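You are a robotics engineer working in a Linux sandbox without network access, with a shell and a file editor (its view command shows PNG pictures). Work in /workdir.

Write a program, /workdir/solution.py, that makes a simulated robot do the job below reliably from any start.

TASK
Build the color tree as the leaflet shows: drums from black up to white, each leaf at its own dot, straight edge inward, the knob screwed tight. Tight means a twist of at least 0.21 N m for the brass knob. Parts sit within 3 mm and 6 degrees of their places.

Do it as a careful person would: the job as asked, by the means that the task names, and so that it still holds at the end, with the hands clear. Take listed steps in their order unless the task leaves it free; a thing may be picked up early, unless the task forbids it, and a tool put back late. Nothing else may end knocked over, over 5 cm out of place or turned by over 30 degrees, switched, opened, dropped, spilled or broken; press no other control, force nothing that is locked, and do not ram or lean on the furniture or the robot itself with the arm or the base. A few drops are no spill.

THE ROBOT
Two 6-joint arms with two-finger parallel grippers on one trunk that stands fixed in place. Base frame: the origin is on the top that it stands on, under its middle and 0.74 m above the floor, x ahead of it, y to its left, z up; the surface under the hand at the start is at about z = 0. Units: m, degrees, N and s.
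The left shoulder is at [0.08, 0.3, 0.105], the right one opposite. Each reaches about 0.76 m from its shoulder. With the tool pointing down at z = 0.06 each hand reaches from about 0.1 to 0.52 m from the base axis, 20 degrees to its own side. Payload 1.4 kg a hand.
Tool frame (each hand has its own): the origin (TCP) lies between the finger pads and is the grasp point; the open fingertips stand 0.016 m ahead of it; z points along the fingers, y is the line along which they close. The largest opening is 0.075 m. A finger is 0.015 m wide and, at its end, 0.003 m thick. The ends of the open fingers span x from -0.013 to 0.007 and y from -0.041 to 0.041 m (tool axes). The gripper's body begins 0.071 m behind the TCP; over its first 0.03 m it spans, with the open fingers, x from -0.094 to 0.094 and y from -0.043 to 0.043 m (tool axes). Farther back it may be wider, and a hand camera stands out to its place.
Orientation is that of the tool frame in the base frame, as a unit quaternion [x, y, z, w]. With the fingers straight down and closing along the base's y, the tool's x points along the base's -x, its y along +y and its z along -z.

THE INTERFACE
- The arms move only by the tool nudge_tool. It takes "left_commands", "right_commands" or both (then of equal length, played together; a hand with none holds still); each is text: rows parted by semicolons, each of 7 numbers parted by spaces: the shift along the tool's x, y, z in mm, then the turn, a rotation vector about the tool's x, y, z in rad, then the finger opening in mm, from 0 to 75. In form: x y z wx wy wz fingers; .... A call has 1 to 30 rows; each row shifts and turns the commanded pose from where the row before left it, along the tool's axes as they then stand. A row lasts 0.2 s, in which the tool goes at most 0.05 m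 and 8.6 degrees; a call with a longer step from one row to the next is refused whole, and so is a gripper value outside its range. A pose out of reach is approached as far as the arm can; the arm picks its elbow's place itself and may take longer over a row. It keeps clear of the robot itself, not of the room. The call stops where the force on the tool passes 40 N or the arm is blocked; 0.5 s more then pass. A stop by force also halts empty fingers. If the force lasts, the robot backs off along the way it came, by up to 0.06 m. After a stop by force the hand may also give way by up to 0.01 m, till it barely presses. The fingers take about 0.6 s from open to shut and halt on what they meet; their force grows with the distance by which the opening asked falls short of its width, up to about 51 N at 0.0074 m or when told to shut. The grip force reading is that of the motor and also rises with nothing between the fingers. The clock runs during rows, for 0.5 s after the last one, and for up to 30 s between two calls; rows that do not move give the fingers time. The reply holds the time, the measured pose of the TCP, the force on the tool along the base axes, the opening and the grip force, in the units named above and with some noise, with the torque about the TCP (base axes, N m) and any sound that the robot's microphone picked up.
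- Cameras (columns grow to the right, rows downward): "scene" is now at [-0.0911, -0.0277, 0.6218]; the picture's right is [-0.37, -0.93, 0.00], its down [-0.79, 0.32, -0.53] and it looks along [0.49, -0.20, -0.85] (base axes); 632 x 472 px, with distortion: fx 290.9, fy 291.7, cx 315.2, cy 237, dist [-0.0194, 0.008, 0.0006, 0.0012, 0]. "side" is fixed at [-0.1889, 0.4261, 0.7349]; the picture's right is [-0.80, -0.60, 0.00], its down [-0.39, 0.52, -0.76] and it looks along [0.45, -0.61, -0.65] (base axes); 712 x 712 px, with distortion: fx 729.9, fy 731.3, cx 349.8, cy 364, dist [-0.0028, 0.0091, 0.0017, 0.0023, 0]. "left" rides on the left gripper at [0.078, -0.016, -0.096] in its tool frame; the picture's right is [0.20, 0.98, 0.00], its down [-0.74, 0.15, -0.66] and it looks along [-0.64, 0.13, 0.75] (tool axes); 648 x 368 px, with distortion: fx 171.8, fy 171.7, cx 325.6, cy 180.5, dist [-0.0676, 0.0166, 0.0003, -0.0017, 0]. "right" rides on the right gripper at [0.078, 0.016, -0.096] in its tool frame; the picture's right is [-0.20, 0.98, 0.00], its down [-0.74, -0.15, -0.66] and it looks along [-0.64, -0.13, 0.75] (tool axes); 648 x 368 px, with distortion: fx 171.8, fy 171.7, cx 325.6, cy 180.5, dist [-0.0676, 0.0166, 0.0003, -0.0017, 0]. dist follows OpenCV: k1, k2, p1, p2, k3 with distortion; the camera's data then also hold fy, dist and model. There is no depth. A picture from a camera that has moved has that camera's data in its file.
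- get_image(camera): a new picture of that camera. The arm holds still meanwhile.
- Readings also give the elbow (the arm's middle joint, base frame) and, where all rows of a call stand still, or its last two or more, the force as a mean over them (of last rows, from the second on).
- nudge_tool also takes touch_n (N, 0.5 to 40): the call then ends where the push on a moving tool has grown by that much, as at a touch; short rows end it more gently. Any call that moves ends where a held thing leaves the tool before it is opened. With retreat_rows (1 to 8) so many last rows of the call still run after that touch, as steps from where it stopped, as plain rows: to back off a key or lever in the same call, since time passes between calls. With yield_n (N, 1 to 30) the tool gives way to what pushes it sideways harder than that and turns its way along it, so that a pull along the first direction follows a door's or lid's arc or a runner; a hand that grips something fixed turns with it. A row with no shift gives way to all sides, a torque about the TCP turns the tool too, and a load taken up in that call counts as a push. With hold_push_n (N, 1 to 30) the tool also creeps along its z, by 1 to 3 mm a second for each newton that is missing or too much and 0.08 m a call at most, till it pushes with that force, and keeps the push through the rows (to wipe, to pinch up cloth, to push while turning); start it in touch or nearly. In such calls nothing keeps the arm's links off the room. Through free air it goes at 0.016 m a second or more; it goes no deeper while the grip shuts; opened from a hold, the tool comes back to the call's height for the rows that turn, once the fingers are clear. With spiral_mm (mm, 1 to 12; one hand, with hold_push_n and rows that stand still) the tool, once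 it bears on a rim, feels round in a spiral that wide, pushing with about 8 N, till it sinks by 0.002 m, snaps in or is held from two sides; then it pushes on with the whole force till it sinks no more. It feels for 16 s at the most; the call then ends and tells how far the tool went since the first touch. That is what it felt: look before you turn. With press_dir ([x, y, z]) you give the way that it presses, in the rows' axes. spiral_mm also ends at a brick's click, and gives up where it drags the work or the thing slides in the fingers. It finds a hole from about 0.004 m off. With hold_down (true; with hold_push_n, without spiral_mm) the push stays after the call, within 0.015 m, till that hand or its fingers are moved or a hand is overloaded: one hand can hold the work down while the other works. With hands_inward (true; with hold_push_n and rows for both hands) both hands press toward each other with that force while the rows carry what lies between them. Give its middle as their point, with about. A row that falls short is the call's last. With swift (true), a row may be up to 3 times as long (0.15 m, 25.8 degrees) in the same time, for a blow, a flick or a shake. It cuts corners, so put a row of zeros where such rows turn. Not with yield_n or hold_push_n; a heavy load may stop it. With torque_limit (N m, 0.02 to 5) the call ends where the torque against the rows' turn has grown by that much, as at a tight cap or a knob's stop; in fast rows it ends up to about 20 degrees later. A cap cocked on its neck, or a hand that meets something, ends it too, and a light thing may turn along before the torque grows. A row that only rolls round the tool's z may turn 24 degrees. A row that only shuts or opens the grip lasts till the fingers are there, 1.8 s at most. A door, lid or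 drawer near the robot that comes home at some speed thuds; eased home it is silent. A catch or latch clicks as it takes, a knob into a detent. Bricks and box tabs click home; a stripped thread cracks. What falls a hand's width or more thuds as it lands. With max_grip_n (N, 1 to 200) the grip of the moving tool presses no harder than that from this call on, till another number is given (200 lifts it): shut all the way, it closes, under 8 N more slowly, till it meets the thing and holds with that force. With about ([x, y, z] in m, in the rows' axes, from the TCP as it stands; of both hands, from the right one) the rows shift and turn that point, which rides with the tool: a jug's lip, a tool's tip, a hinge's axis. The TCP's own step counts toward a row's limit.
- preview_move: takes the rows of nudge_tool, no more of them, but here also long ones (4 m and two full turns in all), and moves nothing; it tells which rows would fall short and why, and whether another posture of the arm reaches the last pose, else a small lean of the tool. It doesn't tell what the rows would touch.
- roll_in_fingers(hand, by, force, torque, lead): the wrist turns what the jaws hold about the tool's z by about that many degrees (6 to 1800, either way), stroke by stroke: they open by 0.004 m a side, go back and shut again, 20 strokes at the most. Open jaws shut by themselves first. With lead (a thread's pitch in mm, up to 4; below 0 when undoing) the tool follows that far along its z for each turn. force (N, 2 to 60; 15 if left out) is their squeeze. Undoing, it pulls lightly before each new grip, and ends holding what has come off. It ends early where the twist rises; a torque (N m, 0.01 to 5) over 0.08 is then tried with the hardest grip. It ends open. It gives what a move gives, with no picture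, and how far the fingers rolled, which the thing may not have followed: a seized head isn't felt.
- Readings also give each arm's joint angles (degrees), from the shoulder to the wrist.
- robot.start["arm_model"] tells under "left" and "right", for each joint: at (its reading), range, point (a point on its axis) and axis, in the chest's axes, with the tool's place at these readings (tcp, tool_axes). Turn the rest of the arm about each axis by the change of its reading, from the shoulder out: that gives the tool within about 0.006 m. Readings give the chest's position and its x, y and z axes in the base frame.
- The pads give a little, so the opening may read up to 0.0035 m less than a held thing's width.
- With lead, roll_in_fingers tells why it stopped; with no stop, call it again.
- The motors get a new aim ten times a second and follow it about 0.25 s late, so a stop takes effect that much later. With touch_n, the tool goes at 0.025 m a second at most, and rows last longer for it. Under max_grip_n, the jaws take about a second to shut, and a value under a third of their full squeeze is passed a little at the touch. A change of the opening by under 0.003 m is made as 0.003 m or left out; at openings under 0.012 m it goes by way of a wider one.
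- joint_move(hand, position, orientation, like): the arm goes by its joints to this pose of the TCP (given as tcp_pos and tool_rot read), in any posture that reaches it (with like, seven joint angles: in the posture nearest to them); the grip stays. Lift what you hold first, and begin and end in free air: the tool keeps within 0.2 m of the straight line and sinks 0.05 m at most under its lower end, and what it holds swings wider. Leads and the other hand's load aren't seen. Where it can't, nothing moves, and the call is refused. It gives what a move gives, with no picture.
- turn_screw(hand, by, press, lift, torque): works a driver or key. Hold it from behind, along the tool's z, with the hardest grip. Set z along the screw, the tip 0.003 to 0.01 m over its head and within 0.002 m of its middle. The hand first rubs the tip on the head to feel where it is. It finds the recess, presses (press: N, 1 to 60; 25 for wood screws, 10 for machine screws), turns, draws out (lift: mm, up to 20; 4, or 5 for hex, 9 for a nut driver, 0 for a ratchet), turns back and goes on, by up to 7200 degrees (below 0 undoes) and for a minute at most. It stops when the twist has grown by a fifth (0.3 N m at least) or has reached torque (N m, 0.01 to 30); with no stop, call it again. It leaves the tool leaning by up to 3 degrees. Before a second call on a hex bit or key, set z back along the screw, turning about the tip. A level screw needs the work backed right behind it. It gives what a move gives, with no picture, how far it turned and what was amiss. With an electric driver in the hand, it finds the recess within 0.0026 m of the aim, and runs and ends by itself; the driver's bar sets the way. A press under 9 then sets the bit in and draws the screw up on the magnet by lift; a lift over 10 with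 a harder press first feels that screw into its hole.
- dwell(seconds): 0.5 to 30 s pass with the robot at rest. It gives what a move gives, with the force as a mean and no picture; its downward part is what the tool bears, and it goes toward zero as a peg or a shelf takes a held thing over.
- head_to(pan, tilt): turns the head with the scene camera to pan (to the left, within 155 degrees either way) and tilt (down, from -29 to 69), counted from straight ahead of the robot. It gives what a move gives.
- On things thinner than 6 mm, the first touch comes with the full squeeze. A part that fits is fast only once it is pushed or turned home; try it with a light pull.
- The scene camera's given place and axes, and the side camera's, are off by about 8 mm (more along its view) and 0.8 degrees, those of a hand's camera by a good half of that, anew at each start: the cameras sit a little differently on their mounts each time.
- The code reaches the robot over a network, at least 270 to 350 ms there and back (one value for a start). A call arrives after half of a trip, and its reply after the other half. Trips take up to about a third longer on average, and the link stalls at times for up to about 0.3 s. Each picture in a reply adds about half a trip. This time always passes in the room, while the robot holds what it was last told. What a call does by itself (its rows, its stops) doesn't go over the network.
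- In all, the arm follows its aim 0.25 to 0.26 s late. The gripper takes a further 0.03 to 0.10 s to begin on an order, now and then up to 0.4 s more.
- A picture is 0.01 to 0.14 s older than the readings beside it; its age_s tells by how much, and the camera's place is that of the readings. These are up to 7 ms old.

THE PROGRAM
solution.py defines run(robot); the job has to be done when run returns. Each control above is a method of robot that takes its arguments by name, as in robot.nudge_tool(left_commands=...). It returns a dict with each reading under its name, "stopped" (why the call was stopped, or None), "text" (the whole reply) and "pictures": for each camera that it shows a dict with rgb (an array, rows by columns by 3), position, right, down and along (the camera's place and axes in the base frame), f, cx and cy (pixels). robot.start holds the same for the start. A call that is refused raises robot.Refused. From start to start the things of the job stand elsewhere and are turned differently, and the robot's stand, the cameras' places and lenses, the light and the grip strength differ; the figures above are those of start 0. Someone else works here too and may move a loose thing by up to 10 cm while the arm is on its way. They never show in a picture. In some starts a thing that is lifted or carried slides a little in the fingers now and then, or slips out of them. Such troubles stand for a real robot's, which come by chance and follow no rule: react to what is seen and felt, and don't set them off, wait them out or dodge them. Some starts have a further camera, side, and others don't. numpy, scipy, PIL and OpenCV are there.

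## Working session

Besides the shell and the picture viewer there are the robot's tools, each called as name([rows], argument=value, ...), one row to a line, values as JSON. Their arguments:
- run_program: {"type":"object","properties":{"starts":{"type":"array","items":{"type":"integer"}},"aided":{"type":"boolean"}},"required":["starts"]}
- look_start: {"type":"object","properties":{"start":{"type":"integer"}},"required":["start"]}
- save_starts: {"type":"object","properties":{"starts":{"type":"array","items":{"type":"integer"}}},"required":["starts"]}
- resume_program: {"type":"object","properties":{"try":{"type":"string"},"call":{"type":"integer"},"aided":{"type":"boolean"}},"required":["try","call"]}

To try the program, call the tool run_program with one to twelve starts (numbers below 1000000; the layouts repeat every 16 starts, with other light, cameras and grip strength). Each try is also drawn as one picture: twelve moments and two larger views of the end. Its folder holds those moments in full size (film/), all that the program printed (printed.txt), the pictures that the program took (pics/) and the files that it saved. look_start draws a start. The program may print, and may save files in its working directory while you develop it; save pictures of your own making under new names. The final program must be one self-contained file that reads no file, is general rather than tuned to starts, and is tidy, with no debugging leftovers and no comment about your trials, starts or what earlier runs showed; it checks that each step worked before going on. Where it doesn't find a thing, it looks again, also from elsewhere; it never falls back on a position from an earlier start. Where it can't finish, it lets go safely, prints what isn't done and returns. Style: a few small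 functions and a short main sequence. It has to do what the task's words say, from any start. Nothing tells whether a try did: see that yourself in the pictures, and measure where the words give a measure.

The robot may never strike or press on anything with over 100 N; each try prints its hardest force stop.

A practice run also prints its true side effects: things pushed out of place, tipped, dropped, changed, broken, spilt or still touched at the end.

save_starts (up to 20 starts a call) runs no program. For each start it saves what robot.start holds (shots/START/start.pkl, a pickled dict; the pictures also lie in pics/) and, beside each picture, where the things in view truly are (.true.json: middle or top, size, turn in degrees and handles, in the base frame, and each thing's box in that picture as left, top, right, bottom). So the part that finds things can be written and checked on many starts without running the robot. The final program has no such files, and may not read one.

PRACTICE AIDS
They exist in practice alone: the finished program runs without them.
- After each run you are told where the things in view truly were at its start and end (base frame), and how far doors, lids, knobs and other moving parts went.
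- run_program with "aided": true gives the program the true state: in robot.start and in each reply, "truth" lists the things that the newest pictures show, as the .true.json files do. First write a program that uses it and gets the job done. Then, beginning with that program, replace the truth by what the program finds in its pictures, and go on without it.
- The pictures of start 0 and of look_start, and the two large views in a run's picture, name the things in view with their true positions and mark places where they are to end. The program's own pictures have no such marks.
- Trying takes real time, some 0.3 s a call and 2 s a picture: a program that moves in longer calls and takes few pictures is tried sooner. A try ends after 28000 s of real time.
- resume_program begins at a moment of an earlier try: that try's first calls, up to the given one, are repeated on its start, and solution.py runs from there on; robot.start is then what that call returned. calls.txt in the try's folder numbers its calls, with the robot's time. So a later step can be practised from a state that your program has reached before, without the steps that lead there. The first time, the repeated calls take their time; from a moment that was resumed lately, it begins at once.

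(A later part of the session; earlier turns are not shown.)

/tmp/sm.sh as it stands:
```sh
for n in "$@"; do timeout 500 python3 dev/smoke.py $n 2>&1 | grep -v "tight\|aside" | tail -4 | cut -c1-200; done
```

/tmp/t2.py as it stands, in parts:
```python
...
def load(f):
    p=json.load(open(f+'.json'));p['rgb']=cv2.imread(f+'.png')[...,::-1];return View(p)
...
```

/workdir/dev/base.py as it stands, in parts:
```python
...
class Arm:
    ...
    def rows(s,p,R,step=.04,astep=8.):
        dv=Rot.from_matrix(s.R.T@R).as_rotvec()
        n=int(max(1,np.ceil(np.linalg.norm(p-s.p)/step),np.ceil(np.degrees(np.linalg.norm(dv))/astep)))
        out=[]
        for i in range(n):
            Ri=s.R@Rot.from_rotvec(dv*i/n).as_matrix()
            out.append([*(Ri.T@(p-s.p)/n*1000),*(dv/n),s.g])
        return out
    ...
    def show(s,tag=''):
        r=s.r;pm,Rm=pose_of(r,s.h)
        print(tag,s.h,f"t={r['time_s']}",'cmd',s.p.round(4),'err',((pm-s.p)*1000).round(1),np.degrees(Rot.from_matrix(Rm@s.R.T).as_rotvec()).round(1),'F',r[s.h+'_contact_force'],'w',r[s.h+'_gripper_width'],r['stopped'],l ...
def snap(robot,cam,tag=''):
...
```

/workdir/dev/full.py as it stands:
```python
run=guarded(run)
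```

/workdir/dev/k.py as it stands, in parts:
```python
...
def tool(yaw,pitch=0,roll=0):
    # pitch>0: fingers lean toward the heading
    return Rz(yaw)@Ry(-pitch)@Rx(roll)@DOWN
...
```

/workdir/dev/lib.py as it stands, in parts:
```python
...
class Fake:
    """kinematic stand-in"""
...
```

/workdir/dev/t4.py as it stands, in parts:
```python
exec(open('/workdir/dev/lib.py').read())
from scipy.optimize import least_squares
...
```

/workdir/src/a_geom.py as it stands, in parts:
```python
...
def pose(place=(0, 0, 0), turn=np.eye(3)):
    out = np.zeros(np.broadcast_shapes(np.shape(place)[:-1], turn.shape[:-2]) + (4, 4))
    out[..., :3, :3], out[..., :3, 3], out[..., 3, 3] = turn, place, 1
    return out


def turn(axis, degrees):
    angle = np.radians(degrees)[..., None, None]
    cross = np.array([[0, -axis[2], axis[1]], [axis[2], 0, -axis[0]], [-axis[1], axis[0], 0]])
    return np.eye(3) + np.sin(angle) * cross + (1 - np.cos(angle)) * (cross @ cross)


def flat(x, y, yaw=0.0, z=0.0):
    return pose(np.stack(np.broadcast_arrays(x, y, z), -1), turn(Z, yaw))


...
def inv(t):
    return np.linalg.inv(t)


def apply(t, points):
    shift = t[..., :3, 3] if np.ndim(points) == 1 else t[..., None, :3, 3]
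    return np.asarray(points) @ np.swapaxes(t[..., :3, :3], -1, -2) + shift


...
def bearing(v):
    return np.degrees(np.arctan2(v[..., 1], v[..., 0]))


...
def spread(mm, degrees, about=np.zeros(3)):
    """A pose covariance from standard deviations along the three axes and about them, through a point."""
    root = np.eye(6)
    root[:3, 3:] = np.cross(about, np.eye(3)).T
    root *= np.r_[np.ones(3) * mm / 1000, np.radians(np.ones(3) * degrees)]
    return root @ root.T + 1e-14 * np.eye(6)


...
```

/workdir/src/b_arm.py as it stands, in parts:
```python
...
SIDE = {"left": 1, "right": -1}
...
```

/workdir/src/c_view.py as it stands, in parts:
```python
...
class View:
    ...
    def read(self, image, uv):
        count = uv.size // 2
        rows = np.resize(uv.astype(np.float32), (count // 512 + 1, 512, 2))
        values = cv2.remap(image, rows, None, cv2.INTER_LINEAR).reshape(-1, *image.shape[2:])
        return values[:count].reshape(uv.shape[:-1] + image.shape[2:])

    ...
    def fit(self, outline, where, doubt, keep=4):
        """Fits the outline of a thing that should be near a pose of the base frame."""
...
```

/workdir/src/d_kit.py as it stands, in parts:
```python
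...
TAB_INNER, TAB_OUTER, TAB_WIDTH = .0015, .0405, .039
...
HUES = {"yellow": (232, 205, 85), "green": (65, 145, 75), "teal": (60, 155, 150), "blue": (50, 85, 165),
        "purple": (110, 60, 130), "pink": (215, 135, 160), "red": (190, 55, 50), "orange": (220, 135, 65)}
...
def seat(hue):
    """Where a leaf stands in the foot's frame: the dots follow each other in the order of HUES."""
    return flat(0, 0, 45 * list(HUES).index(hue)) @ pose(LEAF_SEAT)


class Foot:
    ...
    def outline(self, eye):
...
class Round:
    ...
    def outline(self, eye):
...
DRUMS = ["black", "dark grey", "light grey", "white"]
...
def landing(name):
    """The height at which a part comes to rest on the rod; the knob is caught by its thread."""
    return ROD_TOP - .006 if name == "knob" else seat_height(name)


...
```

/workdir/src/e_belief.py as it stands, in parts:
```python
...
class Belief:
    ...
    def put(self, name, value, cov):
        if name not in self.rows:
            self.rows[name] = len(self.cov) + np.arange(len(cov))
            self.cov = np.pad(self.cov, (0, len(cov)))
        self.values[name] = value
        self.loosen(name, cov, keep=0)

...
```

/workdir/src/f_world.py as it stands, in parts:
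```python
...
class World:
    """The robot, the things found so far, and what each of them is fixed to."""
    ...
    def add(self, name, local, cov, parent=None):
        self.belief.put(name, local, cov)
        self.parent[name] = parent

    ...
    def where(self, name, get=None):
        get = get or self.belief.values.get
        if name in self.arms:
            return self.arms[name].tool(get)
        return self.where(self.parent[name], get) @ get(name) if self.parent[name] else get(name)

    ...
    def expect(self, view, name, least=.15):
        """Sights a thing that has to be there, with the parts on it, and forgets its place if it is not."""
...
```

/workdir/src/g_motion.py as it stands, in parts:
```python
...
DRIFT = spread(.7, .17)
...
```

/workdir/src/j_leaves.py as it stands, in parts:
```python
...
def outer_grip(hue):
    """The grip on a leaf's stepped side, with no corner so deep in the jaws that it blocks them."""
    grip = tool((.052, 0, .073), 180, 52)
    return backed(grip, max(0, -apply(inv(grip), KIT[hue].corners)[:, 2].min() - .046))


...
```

View /workdir/v/a.png

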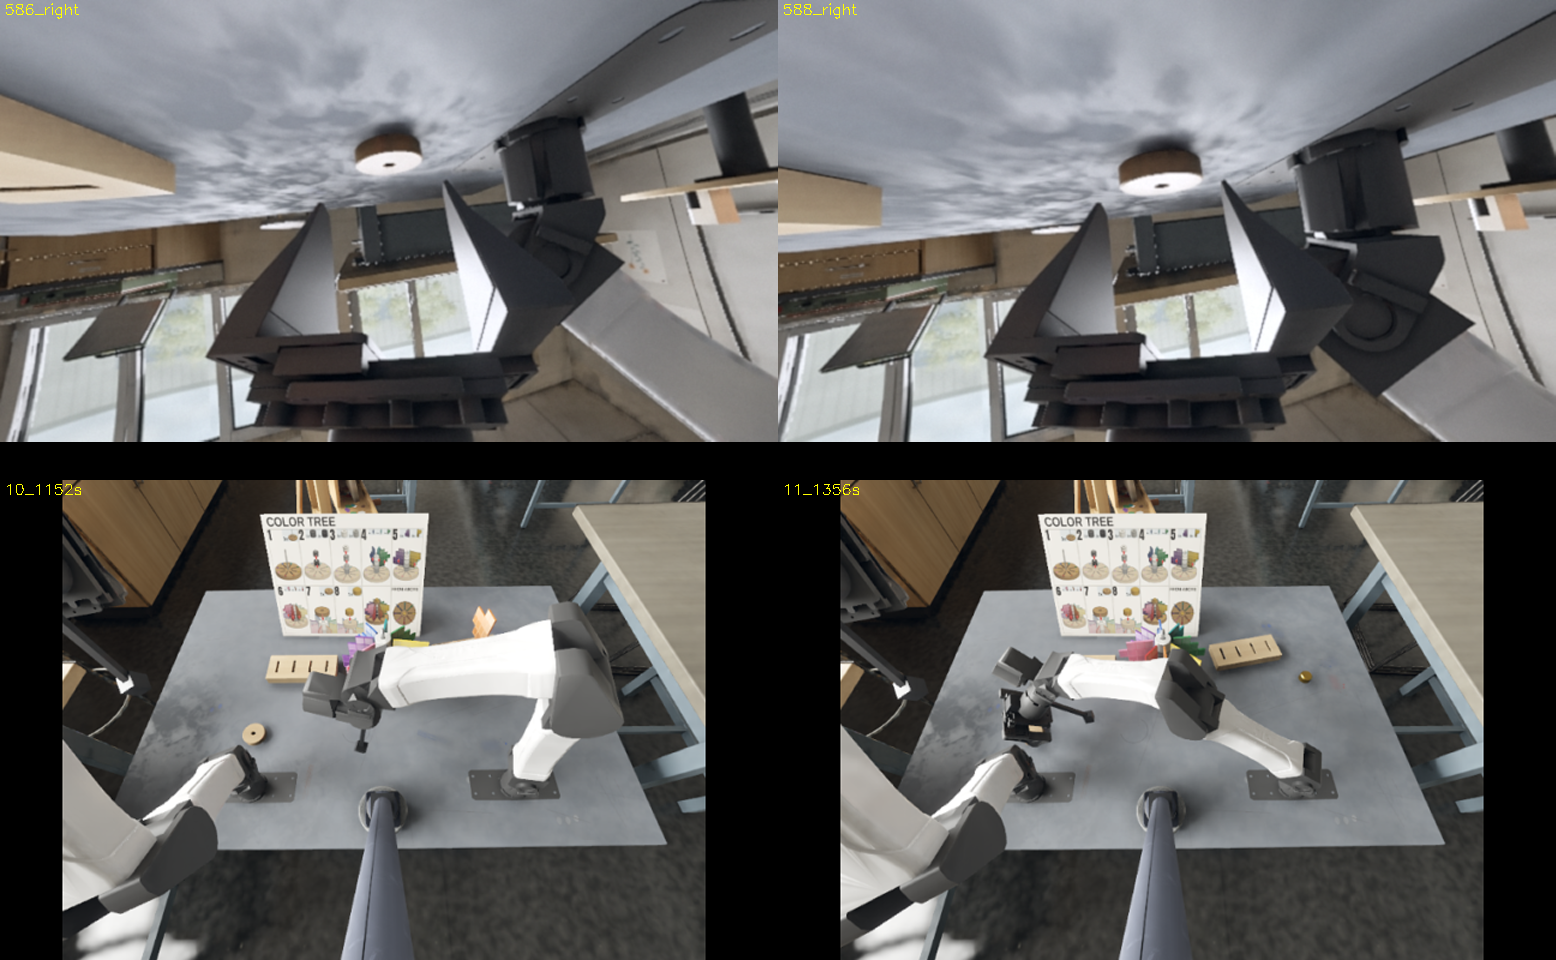

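```bash
cd /workdir && grep -l "steps farther" runs/*/printed.txt runs/*/log.txt 2>/dev/null | head; grep -h -B4 -A3 "steps farther" runs/*/log.txt | cut -c1-220 | head -40; echo; python3 - <<'E'
import pickle,glob
n=0
for f in sorted(glob.glob('runs/*/replies.pkl'))[::-1]:
    r=pickle.load(open(f,'rb'))
    for i,x in enumerate(r):
        if isinstance(x,dict) and 'out of reach' in x.get('text',''):
            t=x['text'];k=t.index('out of reach');print(f[5:17],x['n'],t[max(0,t.rfind('\n',0,k)):k+330].replace('\n',' | '))
            for y in r[i:i+3]: print('     ',(y['aim'][:3,3]*1000).round(),(y['read'][:3,3]*1000).round())
            n+=1;break
    if n>4: break
E
```

```text
runs/019_start5/printed.txt
runs/027_start5/printed.txt
runs/044_start155/printed.txt
runs/019_start5/log.txt
runs/027_start5/log.txt
           ~~~~~~~~~~~~^^
Refused: row 1 steps farther than a row can; nothing moved

[86s c28] cpu 16.639
--
           ~~~~~~~~~~~~^^
Refused: row 4 steps farther than a row can; nothing moved

[406s c166] cpu 30.366

  File "<stdin>", line 5, in <module>
TypeError: 'NoneType' object is not iterable
```

```bash
cd /workdir && grep -B12 -m1 "Traceback" runs/027_start5/log.txt | cut -c1-330; grep -A30 -m1 "Traceback" runs/027_start5/log.txt | grep -v "^ *[~^]\|File" | head -20; grep -B6 -m1 "Traceback" runs/019_start5/log.txt | cut -c1-330; python3 - <<'E'
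import pickle,glob
n=0
for f in sorted(glob.glob('runs/*/replies.pkl'))[::-1]:
    r=pickle.load(open(f,'rb')) or []
    for i,x in enumerate(r):
        if isinstance(x,dict) and 'out of reach' in x.get('text',''):
            t=x['text'];k=t.index('out of reach');print(f[5:17],x['n'],t[max(0,t.rfind('\n',0,k)):k+330].replace('\n',' | '))
            for y in r[i:i+3]: print('     ',(y['aim'][:3,3]*1000).round(),(y['read'][:3,3]*1000).round())
            n+=1;break
    if n>4: break
E
```

```text
038_start138 70  | right hand out of reach, approached as far as the arm can: row 10 (row 10: the arm would meet the robot's body; short by 0.007 m and 0.0 degrees) | right joints allow a turn about the tool's z of: [130.0, 0.0] | chest position: [-0.0001, 0.0001, 0.1049] | chest axes: [[1.0, 0.0, 0.0], [0.0, 1.0, 0.0], [0.0, 0.0, 1.0]] | head pan, tilt: [0.0, 61.9]
      [ 235. -196.   95.] [ 237. -195.  120.]
      [ 237. -195.  120.] [ 236. -196.  119.]
      [ 237. -195.  211.] [ 237. -196.  207.]
038_start136 68  | right hand out of reach, approached as far as the arm can: row 1 (row 1: the arm would meet the robot's body; short by 0.01 m and 0.0 degrees) | right joints allow a turn about the tool's z of: [30.0, 0.0] | chest position: [-0.0, 0.0002, 0.105] | chest axes: [[1.0, 0.0, 0.0], [0.0, 1.0, 0.0], [0.0, 0.0, 1.0]] | head pan, tilt: [-0.1, 62.1]
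      [ 170. -291.   66.] [ 165. -299.   99.]
      [ 165. -299.   99.] [ 169. -299.   99.]
      [ 164. -310.  148.] [ 165. -312.  145.]
037_start138 68  | right hand out of reach, approached as far as the arm can: row 10 (row 10: the arm would meet the robot's body; short by 0.005 m and 0.0 degrees) | right joints allow a turn about the tool's z of: [130.0, 0.0] | chest position: [-0.0001, 0.0001, 0.1049] | chest axes: [[1.0, 0.0, 0.0], [0.0, 1.0, 0.0], [0.0, 0.0, 1.0]] | head pan, tilt: [-0.1, 62.0
      [ 235. -196.   95.] [ 236. -195.  118.]
      [ 236. -195.  118.] [ 236. -195.  118.]
      [ 237. -195.  211.] [ 237. -196.  206.]
036_start138 66  | right hand out of reach, approached as far as the arm can: row 10 (row 10: the arm would meet the robot's body; short by 0.006 m and 0.0 degrees) | right joints allow a turn about the tool's z of: [130.0, 0.0] | chest position: [-0.0001, 0.0001, 0.1049] | chest axes: [[1.0, 0.0, 0.0], [0.0, 1.0, 0.0], [0.0, 0.0, 1.0]] | head pan, tilt: [-0.1, 62.0
      [ 234. -196.   95.] [ 236. -196.  120.]
      [ 236. -196.  119.] [ 236. -196.  120.]
      [ 237. -196.  211.] [ 236. -196.  206.]
032_start123 557  | right hand out of reach, approached as far as the arm can: row 3 (row 3: the arm would meet the other arm; short by 0.009 m and 1.0 degrees) | right joints allow a turn about the tool's z of: [140.0, 0.0] | chest position: [0.0001, -0.0002, 0.1052] | chest axes: [[1.0, 0.0, 0.0], [0.0, 1.0, 0.0], [0.0, 0.0, 1.0]] | head pan, tilt: [0.0, 62.0]
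      [192. 317.  31.] [193. 318.  37.]
      [229. 362. 381.] [230. 364. 382.]
      [188. 348. 404.] [188. 350. 405.]
```

```bash
cd /workdir && sed -n 30,45p dev/lib.py | cut -c1-200; grep -n "def spread" -A8 src/a_geom.py; cat > /tmp/t3.py <<'E'
exec(open('/workdir/dev/lib.py').read())
note=say=debug_fit=debug_look=lambda *a,**k:None
def loadp(f):
    p=json.load(open(f+'.json'));p['rgb']=cv2.imread(f+'.png')[...,::-1];return p
for st in map(int,sys.argv[1:]):
    P=f'runs/044_start{st}/pics/'
    names={int(f.split('/')[-1].split('_')[0]):f[:-4] for f in glob.glob(P+'*.png')}
    cam=lambda n:names.get(n,'_').split('_')[-1]
    done=[];rows=[]
    for n in sorted(names):
        if not(n>150 and cam(n)=='scene' and cam(n+1) in SIDE and cam(n+1)==cam(n+2)==cam(n+4)==cam(n+6)): continue
        side=cam(n+1);w=World(Fake(0));arm=w.arms[side]
        pics=[loadp(names[n+k]) for k in (2,4,6)]
        def look(p):
            w.robot.get_image=lambda camera:{'pictures':{camera:p}};return w.look(side)
        def setup(hue,F,cov):
            w.belief.put(side+' errors',np.zeros(12),np.eye(12)*.03**2);w.belief.put(side,np.eye(4),DRIFT);w.add(side+' eye',arm.mount,spread(.1,.02),side)
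            for h in HUES: w.parent.pop(h,None)
            w.add('foot',F,cov)
            for d in DRUMS: w.add(d,pose(Z*landing(d)),spread([.5,.5,1],.5),'foot')
            for h in done: w.add(h,seat(h),spread([.5,.3,.5],[1,1,.5]),'foot')
            w.add(hue,inv(outer_grip(hue)),spread(1,1),side)
        T=View(pics[2]).given@inv(arm.mount);c=pose(TAB_OUTER*X);best=[]
        for hue in HUES:
            if hue in done[:-1]: continue
            F=T@inv(seat(hue)@pose((-.002,0,.02))@c@pose(turn=turn(Y,8))@inv(c)@outer_grip(hue))
            setup(hue,F,spread(1,1));v=look(pics[2]);f=v.fit(w.outline(v,'foot',F),F,spread(6,2),4);best.append((f.score,hue,v.pose@f.seen))
        _,hue,F0=max(best,key=lambda b:b[0])
        rel=lambda F,T:inv(F@seat(hue))@T
        yw=lambda R:bearing(-R[:3,1])-90
        R0=rel(F0,T);out=f'{hue[:3]}{side[0]} {yw(R0):+.1f}'
        for e in (0,4,-4):
            about=seat(hue)@c
            setup(hue,F0@about@flat(0,0,e)@inv(about),spread([2,2,.3],[.1,.1,2]))
            try:
                for p in pics: w.expect(look(p),'foot')
                R=rel(w.where('foot'),arm.tool());tab=apply(inv(outer_grip(hue)),.02*X)
                d=(apply(R,tab)-apply(R0,tab))*1000
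                out+=f' [{yw(R):+.1f} {d[0]:+.1f} {d[1]:+.1f}]'
            except Trouble: out+=' [lost]'
        if hue not in done: done.append(hue)
        rows.append(out)
    print(st);print('\n'.join(rows),flush=True)
E
(python3 /tmp/t3.py 156 154 157 > /tmp/o1 2>&1 & python3 /tmp/t3.py 159 160 162 > /tmp/o2 2>&1; wait); cat /tmp/o1 /tmp/o2 | head -80
```

```text
def fake_world(n):
    w=World(Fake(n));seed(w,LAYOUTS[n%16],0)
    w.add('leaflet',flat(*LEAFLETS[n%16]),spread(3,1));w.fence_in()
    for a in w.arms.values(): a.angles=REST;a.aim=a.read=links(a.side,a.angles)[-1]
    return w
class Views(dict):
    def __getitem__(s,n):
        v=dict.__getitem__(s,n)
        return dict(v,picture=dict(v['picture'],rgb=cv2.imread(s.files[n-1])[...,::-1].copy()))
def load_views(run):
    V=Views({v['n']:v for v in pickle.load(open(f'/workdir/runs/{run}/views.pkl','rb'))})
    V.files=sorted([f for f in glob.glob(f'/workdir/runs/{run}/pics/*.png') if '/000_' not in f],key=lambda f:int(f.split('/')[-1].split('_')[0]))
    return V
def fit_tiles(run,ids):
    out=[]
    for i in ids:
92:def spread(mm, degrees, about=np.zeros(3)):
93-    """A pose covariance from standard deviations along the three axes and about them, through a point."""
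94-    root = np.eye(6)
95-    root[:3, 3:] = np.cross(about, np.eye(3)).T
96-    root *= np.r_[np.ones(3) * mm / 1000, np.radians(np.ones(3) * degrees)]
97-    return root @ root.T + 1e-14 * np.eye(6)
98-
99-
100-def block(low, high, frame=np.eye(4)):
156
grel +0.5 [+0.5 +0.1 +0.3] [+0.4 -0.1 +0.4] [+0.5 +0.1 +0.2]
blul +0.4 [lost] [lost] [lost]
blul +0.1 [+0.2 +0.4 +0.1] [+0.1 +0.5 +0.2] [+0.2 +0.4 +0.1]
purl +0.5 [+0.3 +0.3 +0.4] [+0.1 +0.4 +0.5] [+0.5 +0.5 +0.3]
yell +0.3 [+0.3 +0.8 +0.1] [+0.2 +0.8 +0.2] [+0.4 +0.6 +0.1]
pinl -2.5 [-2.5 +0.2 -0.1] [-2.6 +0.1 +0.0] [-2.4 +0.5 -0.1]
pinl -1.0 [-1.5 +0.2 +0.2] [-1.7 +0.1 +0.3] [-1.3 +0.7 +0.1]
pinl -1.2 [-1.5 -0.3 +0.4] [-1.6 -0.6 +0.6] [-1.2 +0.2 +0.3]
redl -3.7 [-3.9 +1.3 +0.1] [-4.2 +1.1 +0.3] [-3.6 +1.7 +0.0]
redl -3.3 [-4.1 +1.0 -0.2] [-4.3 +0.9 -0.1] [-3.5 +1.7 -0.3]
redl -3.2 [-3.6 +1.0 +0.1] [-3.8 +0.9 +0.3] [-3.3 +1.2 +0.0]
redl -3.8 [-3.5 +1.6 -0.0] [-3.8 +1.5 +0.1] [-3.3 +1.9 -0.1]
redl -3.7 [-3.8 +0.8 -0.3] [-4.2 +0.7 -0.2] [-3.5 +1.5 -0.5]
redl -3.5 [-3.6 +1.5 -0.3] [-3.9 +0.9 -0.1] [-3.3 +2.0 -0.4]
redl -3.7 [-3.8 +0.9 -0.2] [-4.0 +0.6 -0.1] [-3.6 +1.0 -0.3]
redl -3.2 [-3.6 +0.7 -0.2] [-3.9 +0.6 -0.0] [-3.3 +1.1 -0.4]
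154
blul +0.4 [+0.3 +0.2 -0.2] [+0.3 +0.2 -0.1] [+0.3 +0.3 -0.2]
teal +0.5 [+0.3 +0.5 +0.1] [+0.2 +0.6 +0.2] [+0.4 +0.4 +0.0]
grel +0.3 [+0.5 +0.4 -0.1] [+0.4 +0.3 +0.0] [+0.4 +0.3 -0.1]
yell +0.5 [+0.5 +0.2 -0.2] [+0.4 +0.3 -0.1] [+0.6 +0.3 -0.2]
purl +0.5 [+0.4 -0.3 +0.1] [+0.4 -0.3 +0.1] [+0.4 -0.3 -0.0]
pinl +0.7 [+0.6 +0.4 +0.1] [+0.6 +0.2 +0.1] [+0.8 +0.5 +0.0]
redl +0.4 [+0.7 +1.0 -0.3] [+0.5 +0.7 -0.2] [+0.8 +1.0 -0.4]
redl +0.9 [lost] [lost] [lost]
157
grel -0.1 [+0.1 -0.4 +0.5] [+0.1 -0.5 +0.6] [+0.1 -0.5 +0.5]
teal +0.3 [+0.4 +0.2 -0.4] [+0.3 +0.2 -0.4] [+0.4 +0.3 -0.5]
blul -0.2 [+0.1 -0.2 +0.0] [+0.1 -0.2 +0.1] [+0.1 -0.1 +0.0]
purl +0.1 [+0.3 -0.3 +0.2] [+0.3 -0.3 +0.3] [+0.4 -0.3 +0.1]
yell -0.2 [+0.1 -0.9 +0.3] [-0.0 -0.9 +0.4] [+0.1 -1.0 +0.3]
oral -0.0 [+0.2 -0.5 +0.4] [+0.2 -0.1 +0.6] [+0.2 -0.5 +0.4]
redl +0.5 [+0.6 -0.1 -0.2] [+0.5 -0.0 -0.1] [+0.6 -0.1 -0.3]
redl -0.1 [lost] [lost] [lost]
159
blul +0.1 [-0.0 +0.3 +0.0] [-0.0 +0.3 +0.1] [+0.0 +0.3 -0.0]
teal -0.2 [-0.2 +0.7 +0.3] [-0.3 +0.8 +0.4] [-0.1 +0.6 +0.2]
grel -0.5 [-0.4 +0.5 -0.2] [-0.4 +0.4 -0.1] [-0.4 +0.6 -0.3]
yell -0.4 [-0.5 +0.5 -0.2] [-0.5 +0.7 -0.2] [-0.4 +0.3 -0.3]
purl -0.4 [-0.5 +0.1 +0.0] [-0.5 +0.1 +0.2] [-0.4 +0.1 +0.0]
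redl +0.1 [-0.2 -0.1 -0.2] [-0.2 -0.1 -0.1] [-0.1 -0.1 -0.2]
redl +0.3 [lost] [lost] [lost]
redl -0.1 [lost] [lost] [lost]
160
teal +0.6 [+0.4 +0.2 -0.5] [+0.4 +0.2 -0.5] [+0.5 +0.2 -0.5]
teal +0.8 [lost] [lost] [lost]
purl +0.6 [lost] [lost] [lost]
purl -0.4 [+0.3 +0.9 -0.7] [+0.3 +0.9 -0.6] [+0.4 +0.9 -0.7]
yell +0.6 [+0.5 +0.3 +0.1] [+0.5 +0.4 +0.2] [+0.6 +0.3 +0.0]
oral +1.1 [+0.9 +0.6 +0.7] [+0.8 +0.7 +0.8] [+0.9 +0.5 +0.6]
pinl +0.8 [+0.9 +0.5 +0.0] [+0.6 +0.1 +0.1] [+1.2 +0.7 -0.0]
pinl +0.3 [lost] [lost] [lost]
162
tear -0.0 [lost] [lost] [lost]
teal -0.2 [-0.1 +0.1 -0.2] [-0.2 +0.1 -0.1] [-0.1 +0.1 -0.2]
teal +0.1 [lost] [lost] [lost]
purr +0.3 [+0.0 -0.8 +0.4] [-0.1 -0.9 +0.5] [+0.2 -0.2 +0.2]
yell +0.1 [+0.0 +0.0 -0.1] [-0.1 +0.0 -0.0] [+0.1 +0.2 -0.2]
redl -0.3 [+0.0 +0.6 -0.4] [-0.0 +0.6 -0.3] [+0.1 +0.6 -0.5]
redl -0.1 [lost] [lost] [lost]
pinl -0.2 [-0.3 +0.5 -0.3] [-0.5 +0.3 -0.1] [-0.0 +0.6 -0.5]
```

```bash
cd /workdir && ls && wc -l src/* && cat fin.sh mk.sh && ls /tmp/sm.sh
```

```text
__pycache__
dev
fin.sh
mk.sh
pics
runs
shots
solution.py
solution_033.py
solution_039.py
solution_044.py
src
src_019
src_023
src_025
src_026
src_030
src_032
src_033
src_038
src_039
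src_044
start0
tr.py
v
   134 src/a_geom.py
    93 src/b_arm.py
   183 src/c_view.py
   184 src/d_kit.py
    57 src/e_belief.py
   164 src/f_world.py
   280 src/g_motion.py
   211 src/h1_find.py
   118 src/h2_look.py
   121 src/h3_hand.py
   316 src/i_rounds.py
   249 src/j_leaves.py
   114 src/z_main.py
  2224 total
#!/bin/bash
# ./fin.sh [out] : the clean, self-contained program
cat src/[a-z]*_*.py | grep -v '#DBG' > ${1:-solution.py}; python3 -m py_compile ${1:-solution.py}
#!/bin/bash
# ./mk.sh dev/xxx.py : debug build with an experiment main (dev/full.py = whole job)
cat src/[a-z]*_*.py dev/layouts.py dev/dbg.py "$@" > solution.py; python3 -m py_compile solution.py
/tmp/sm.sh
```

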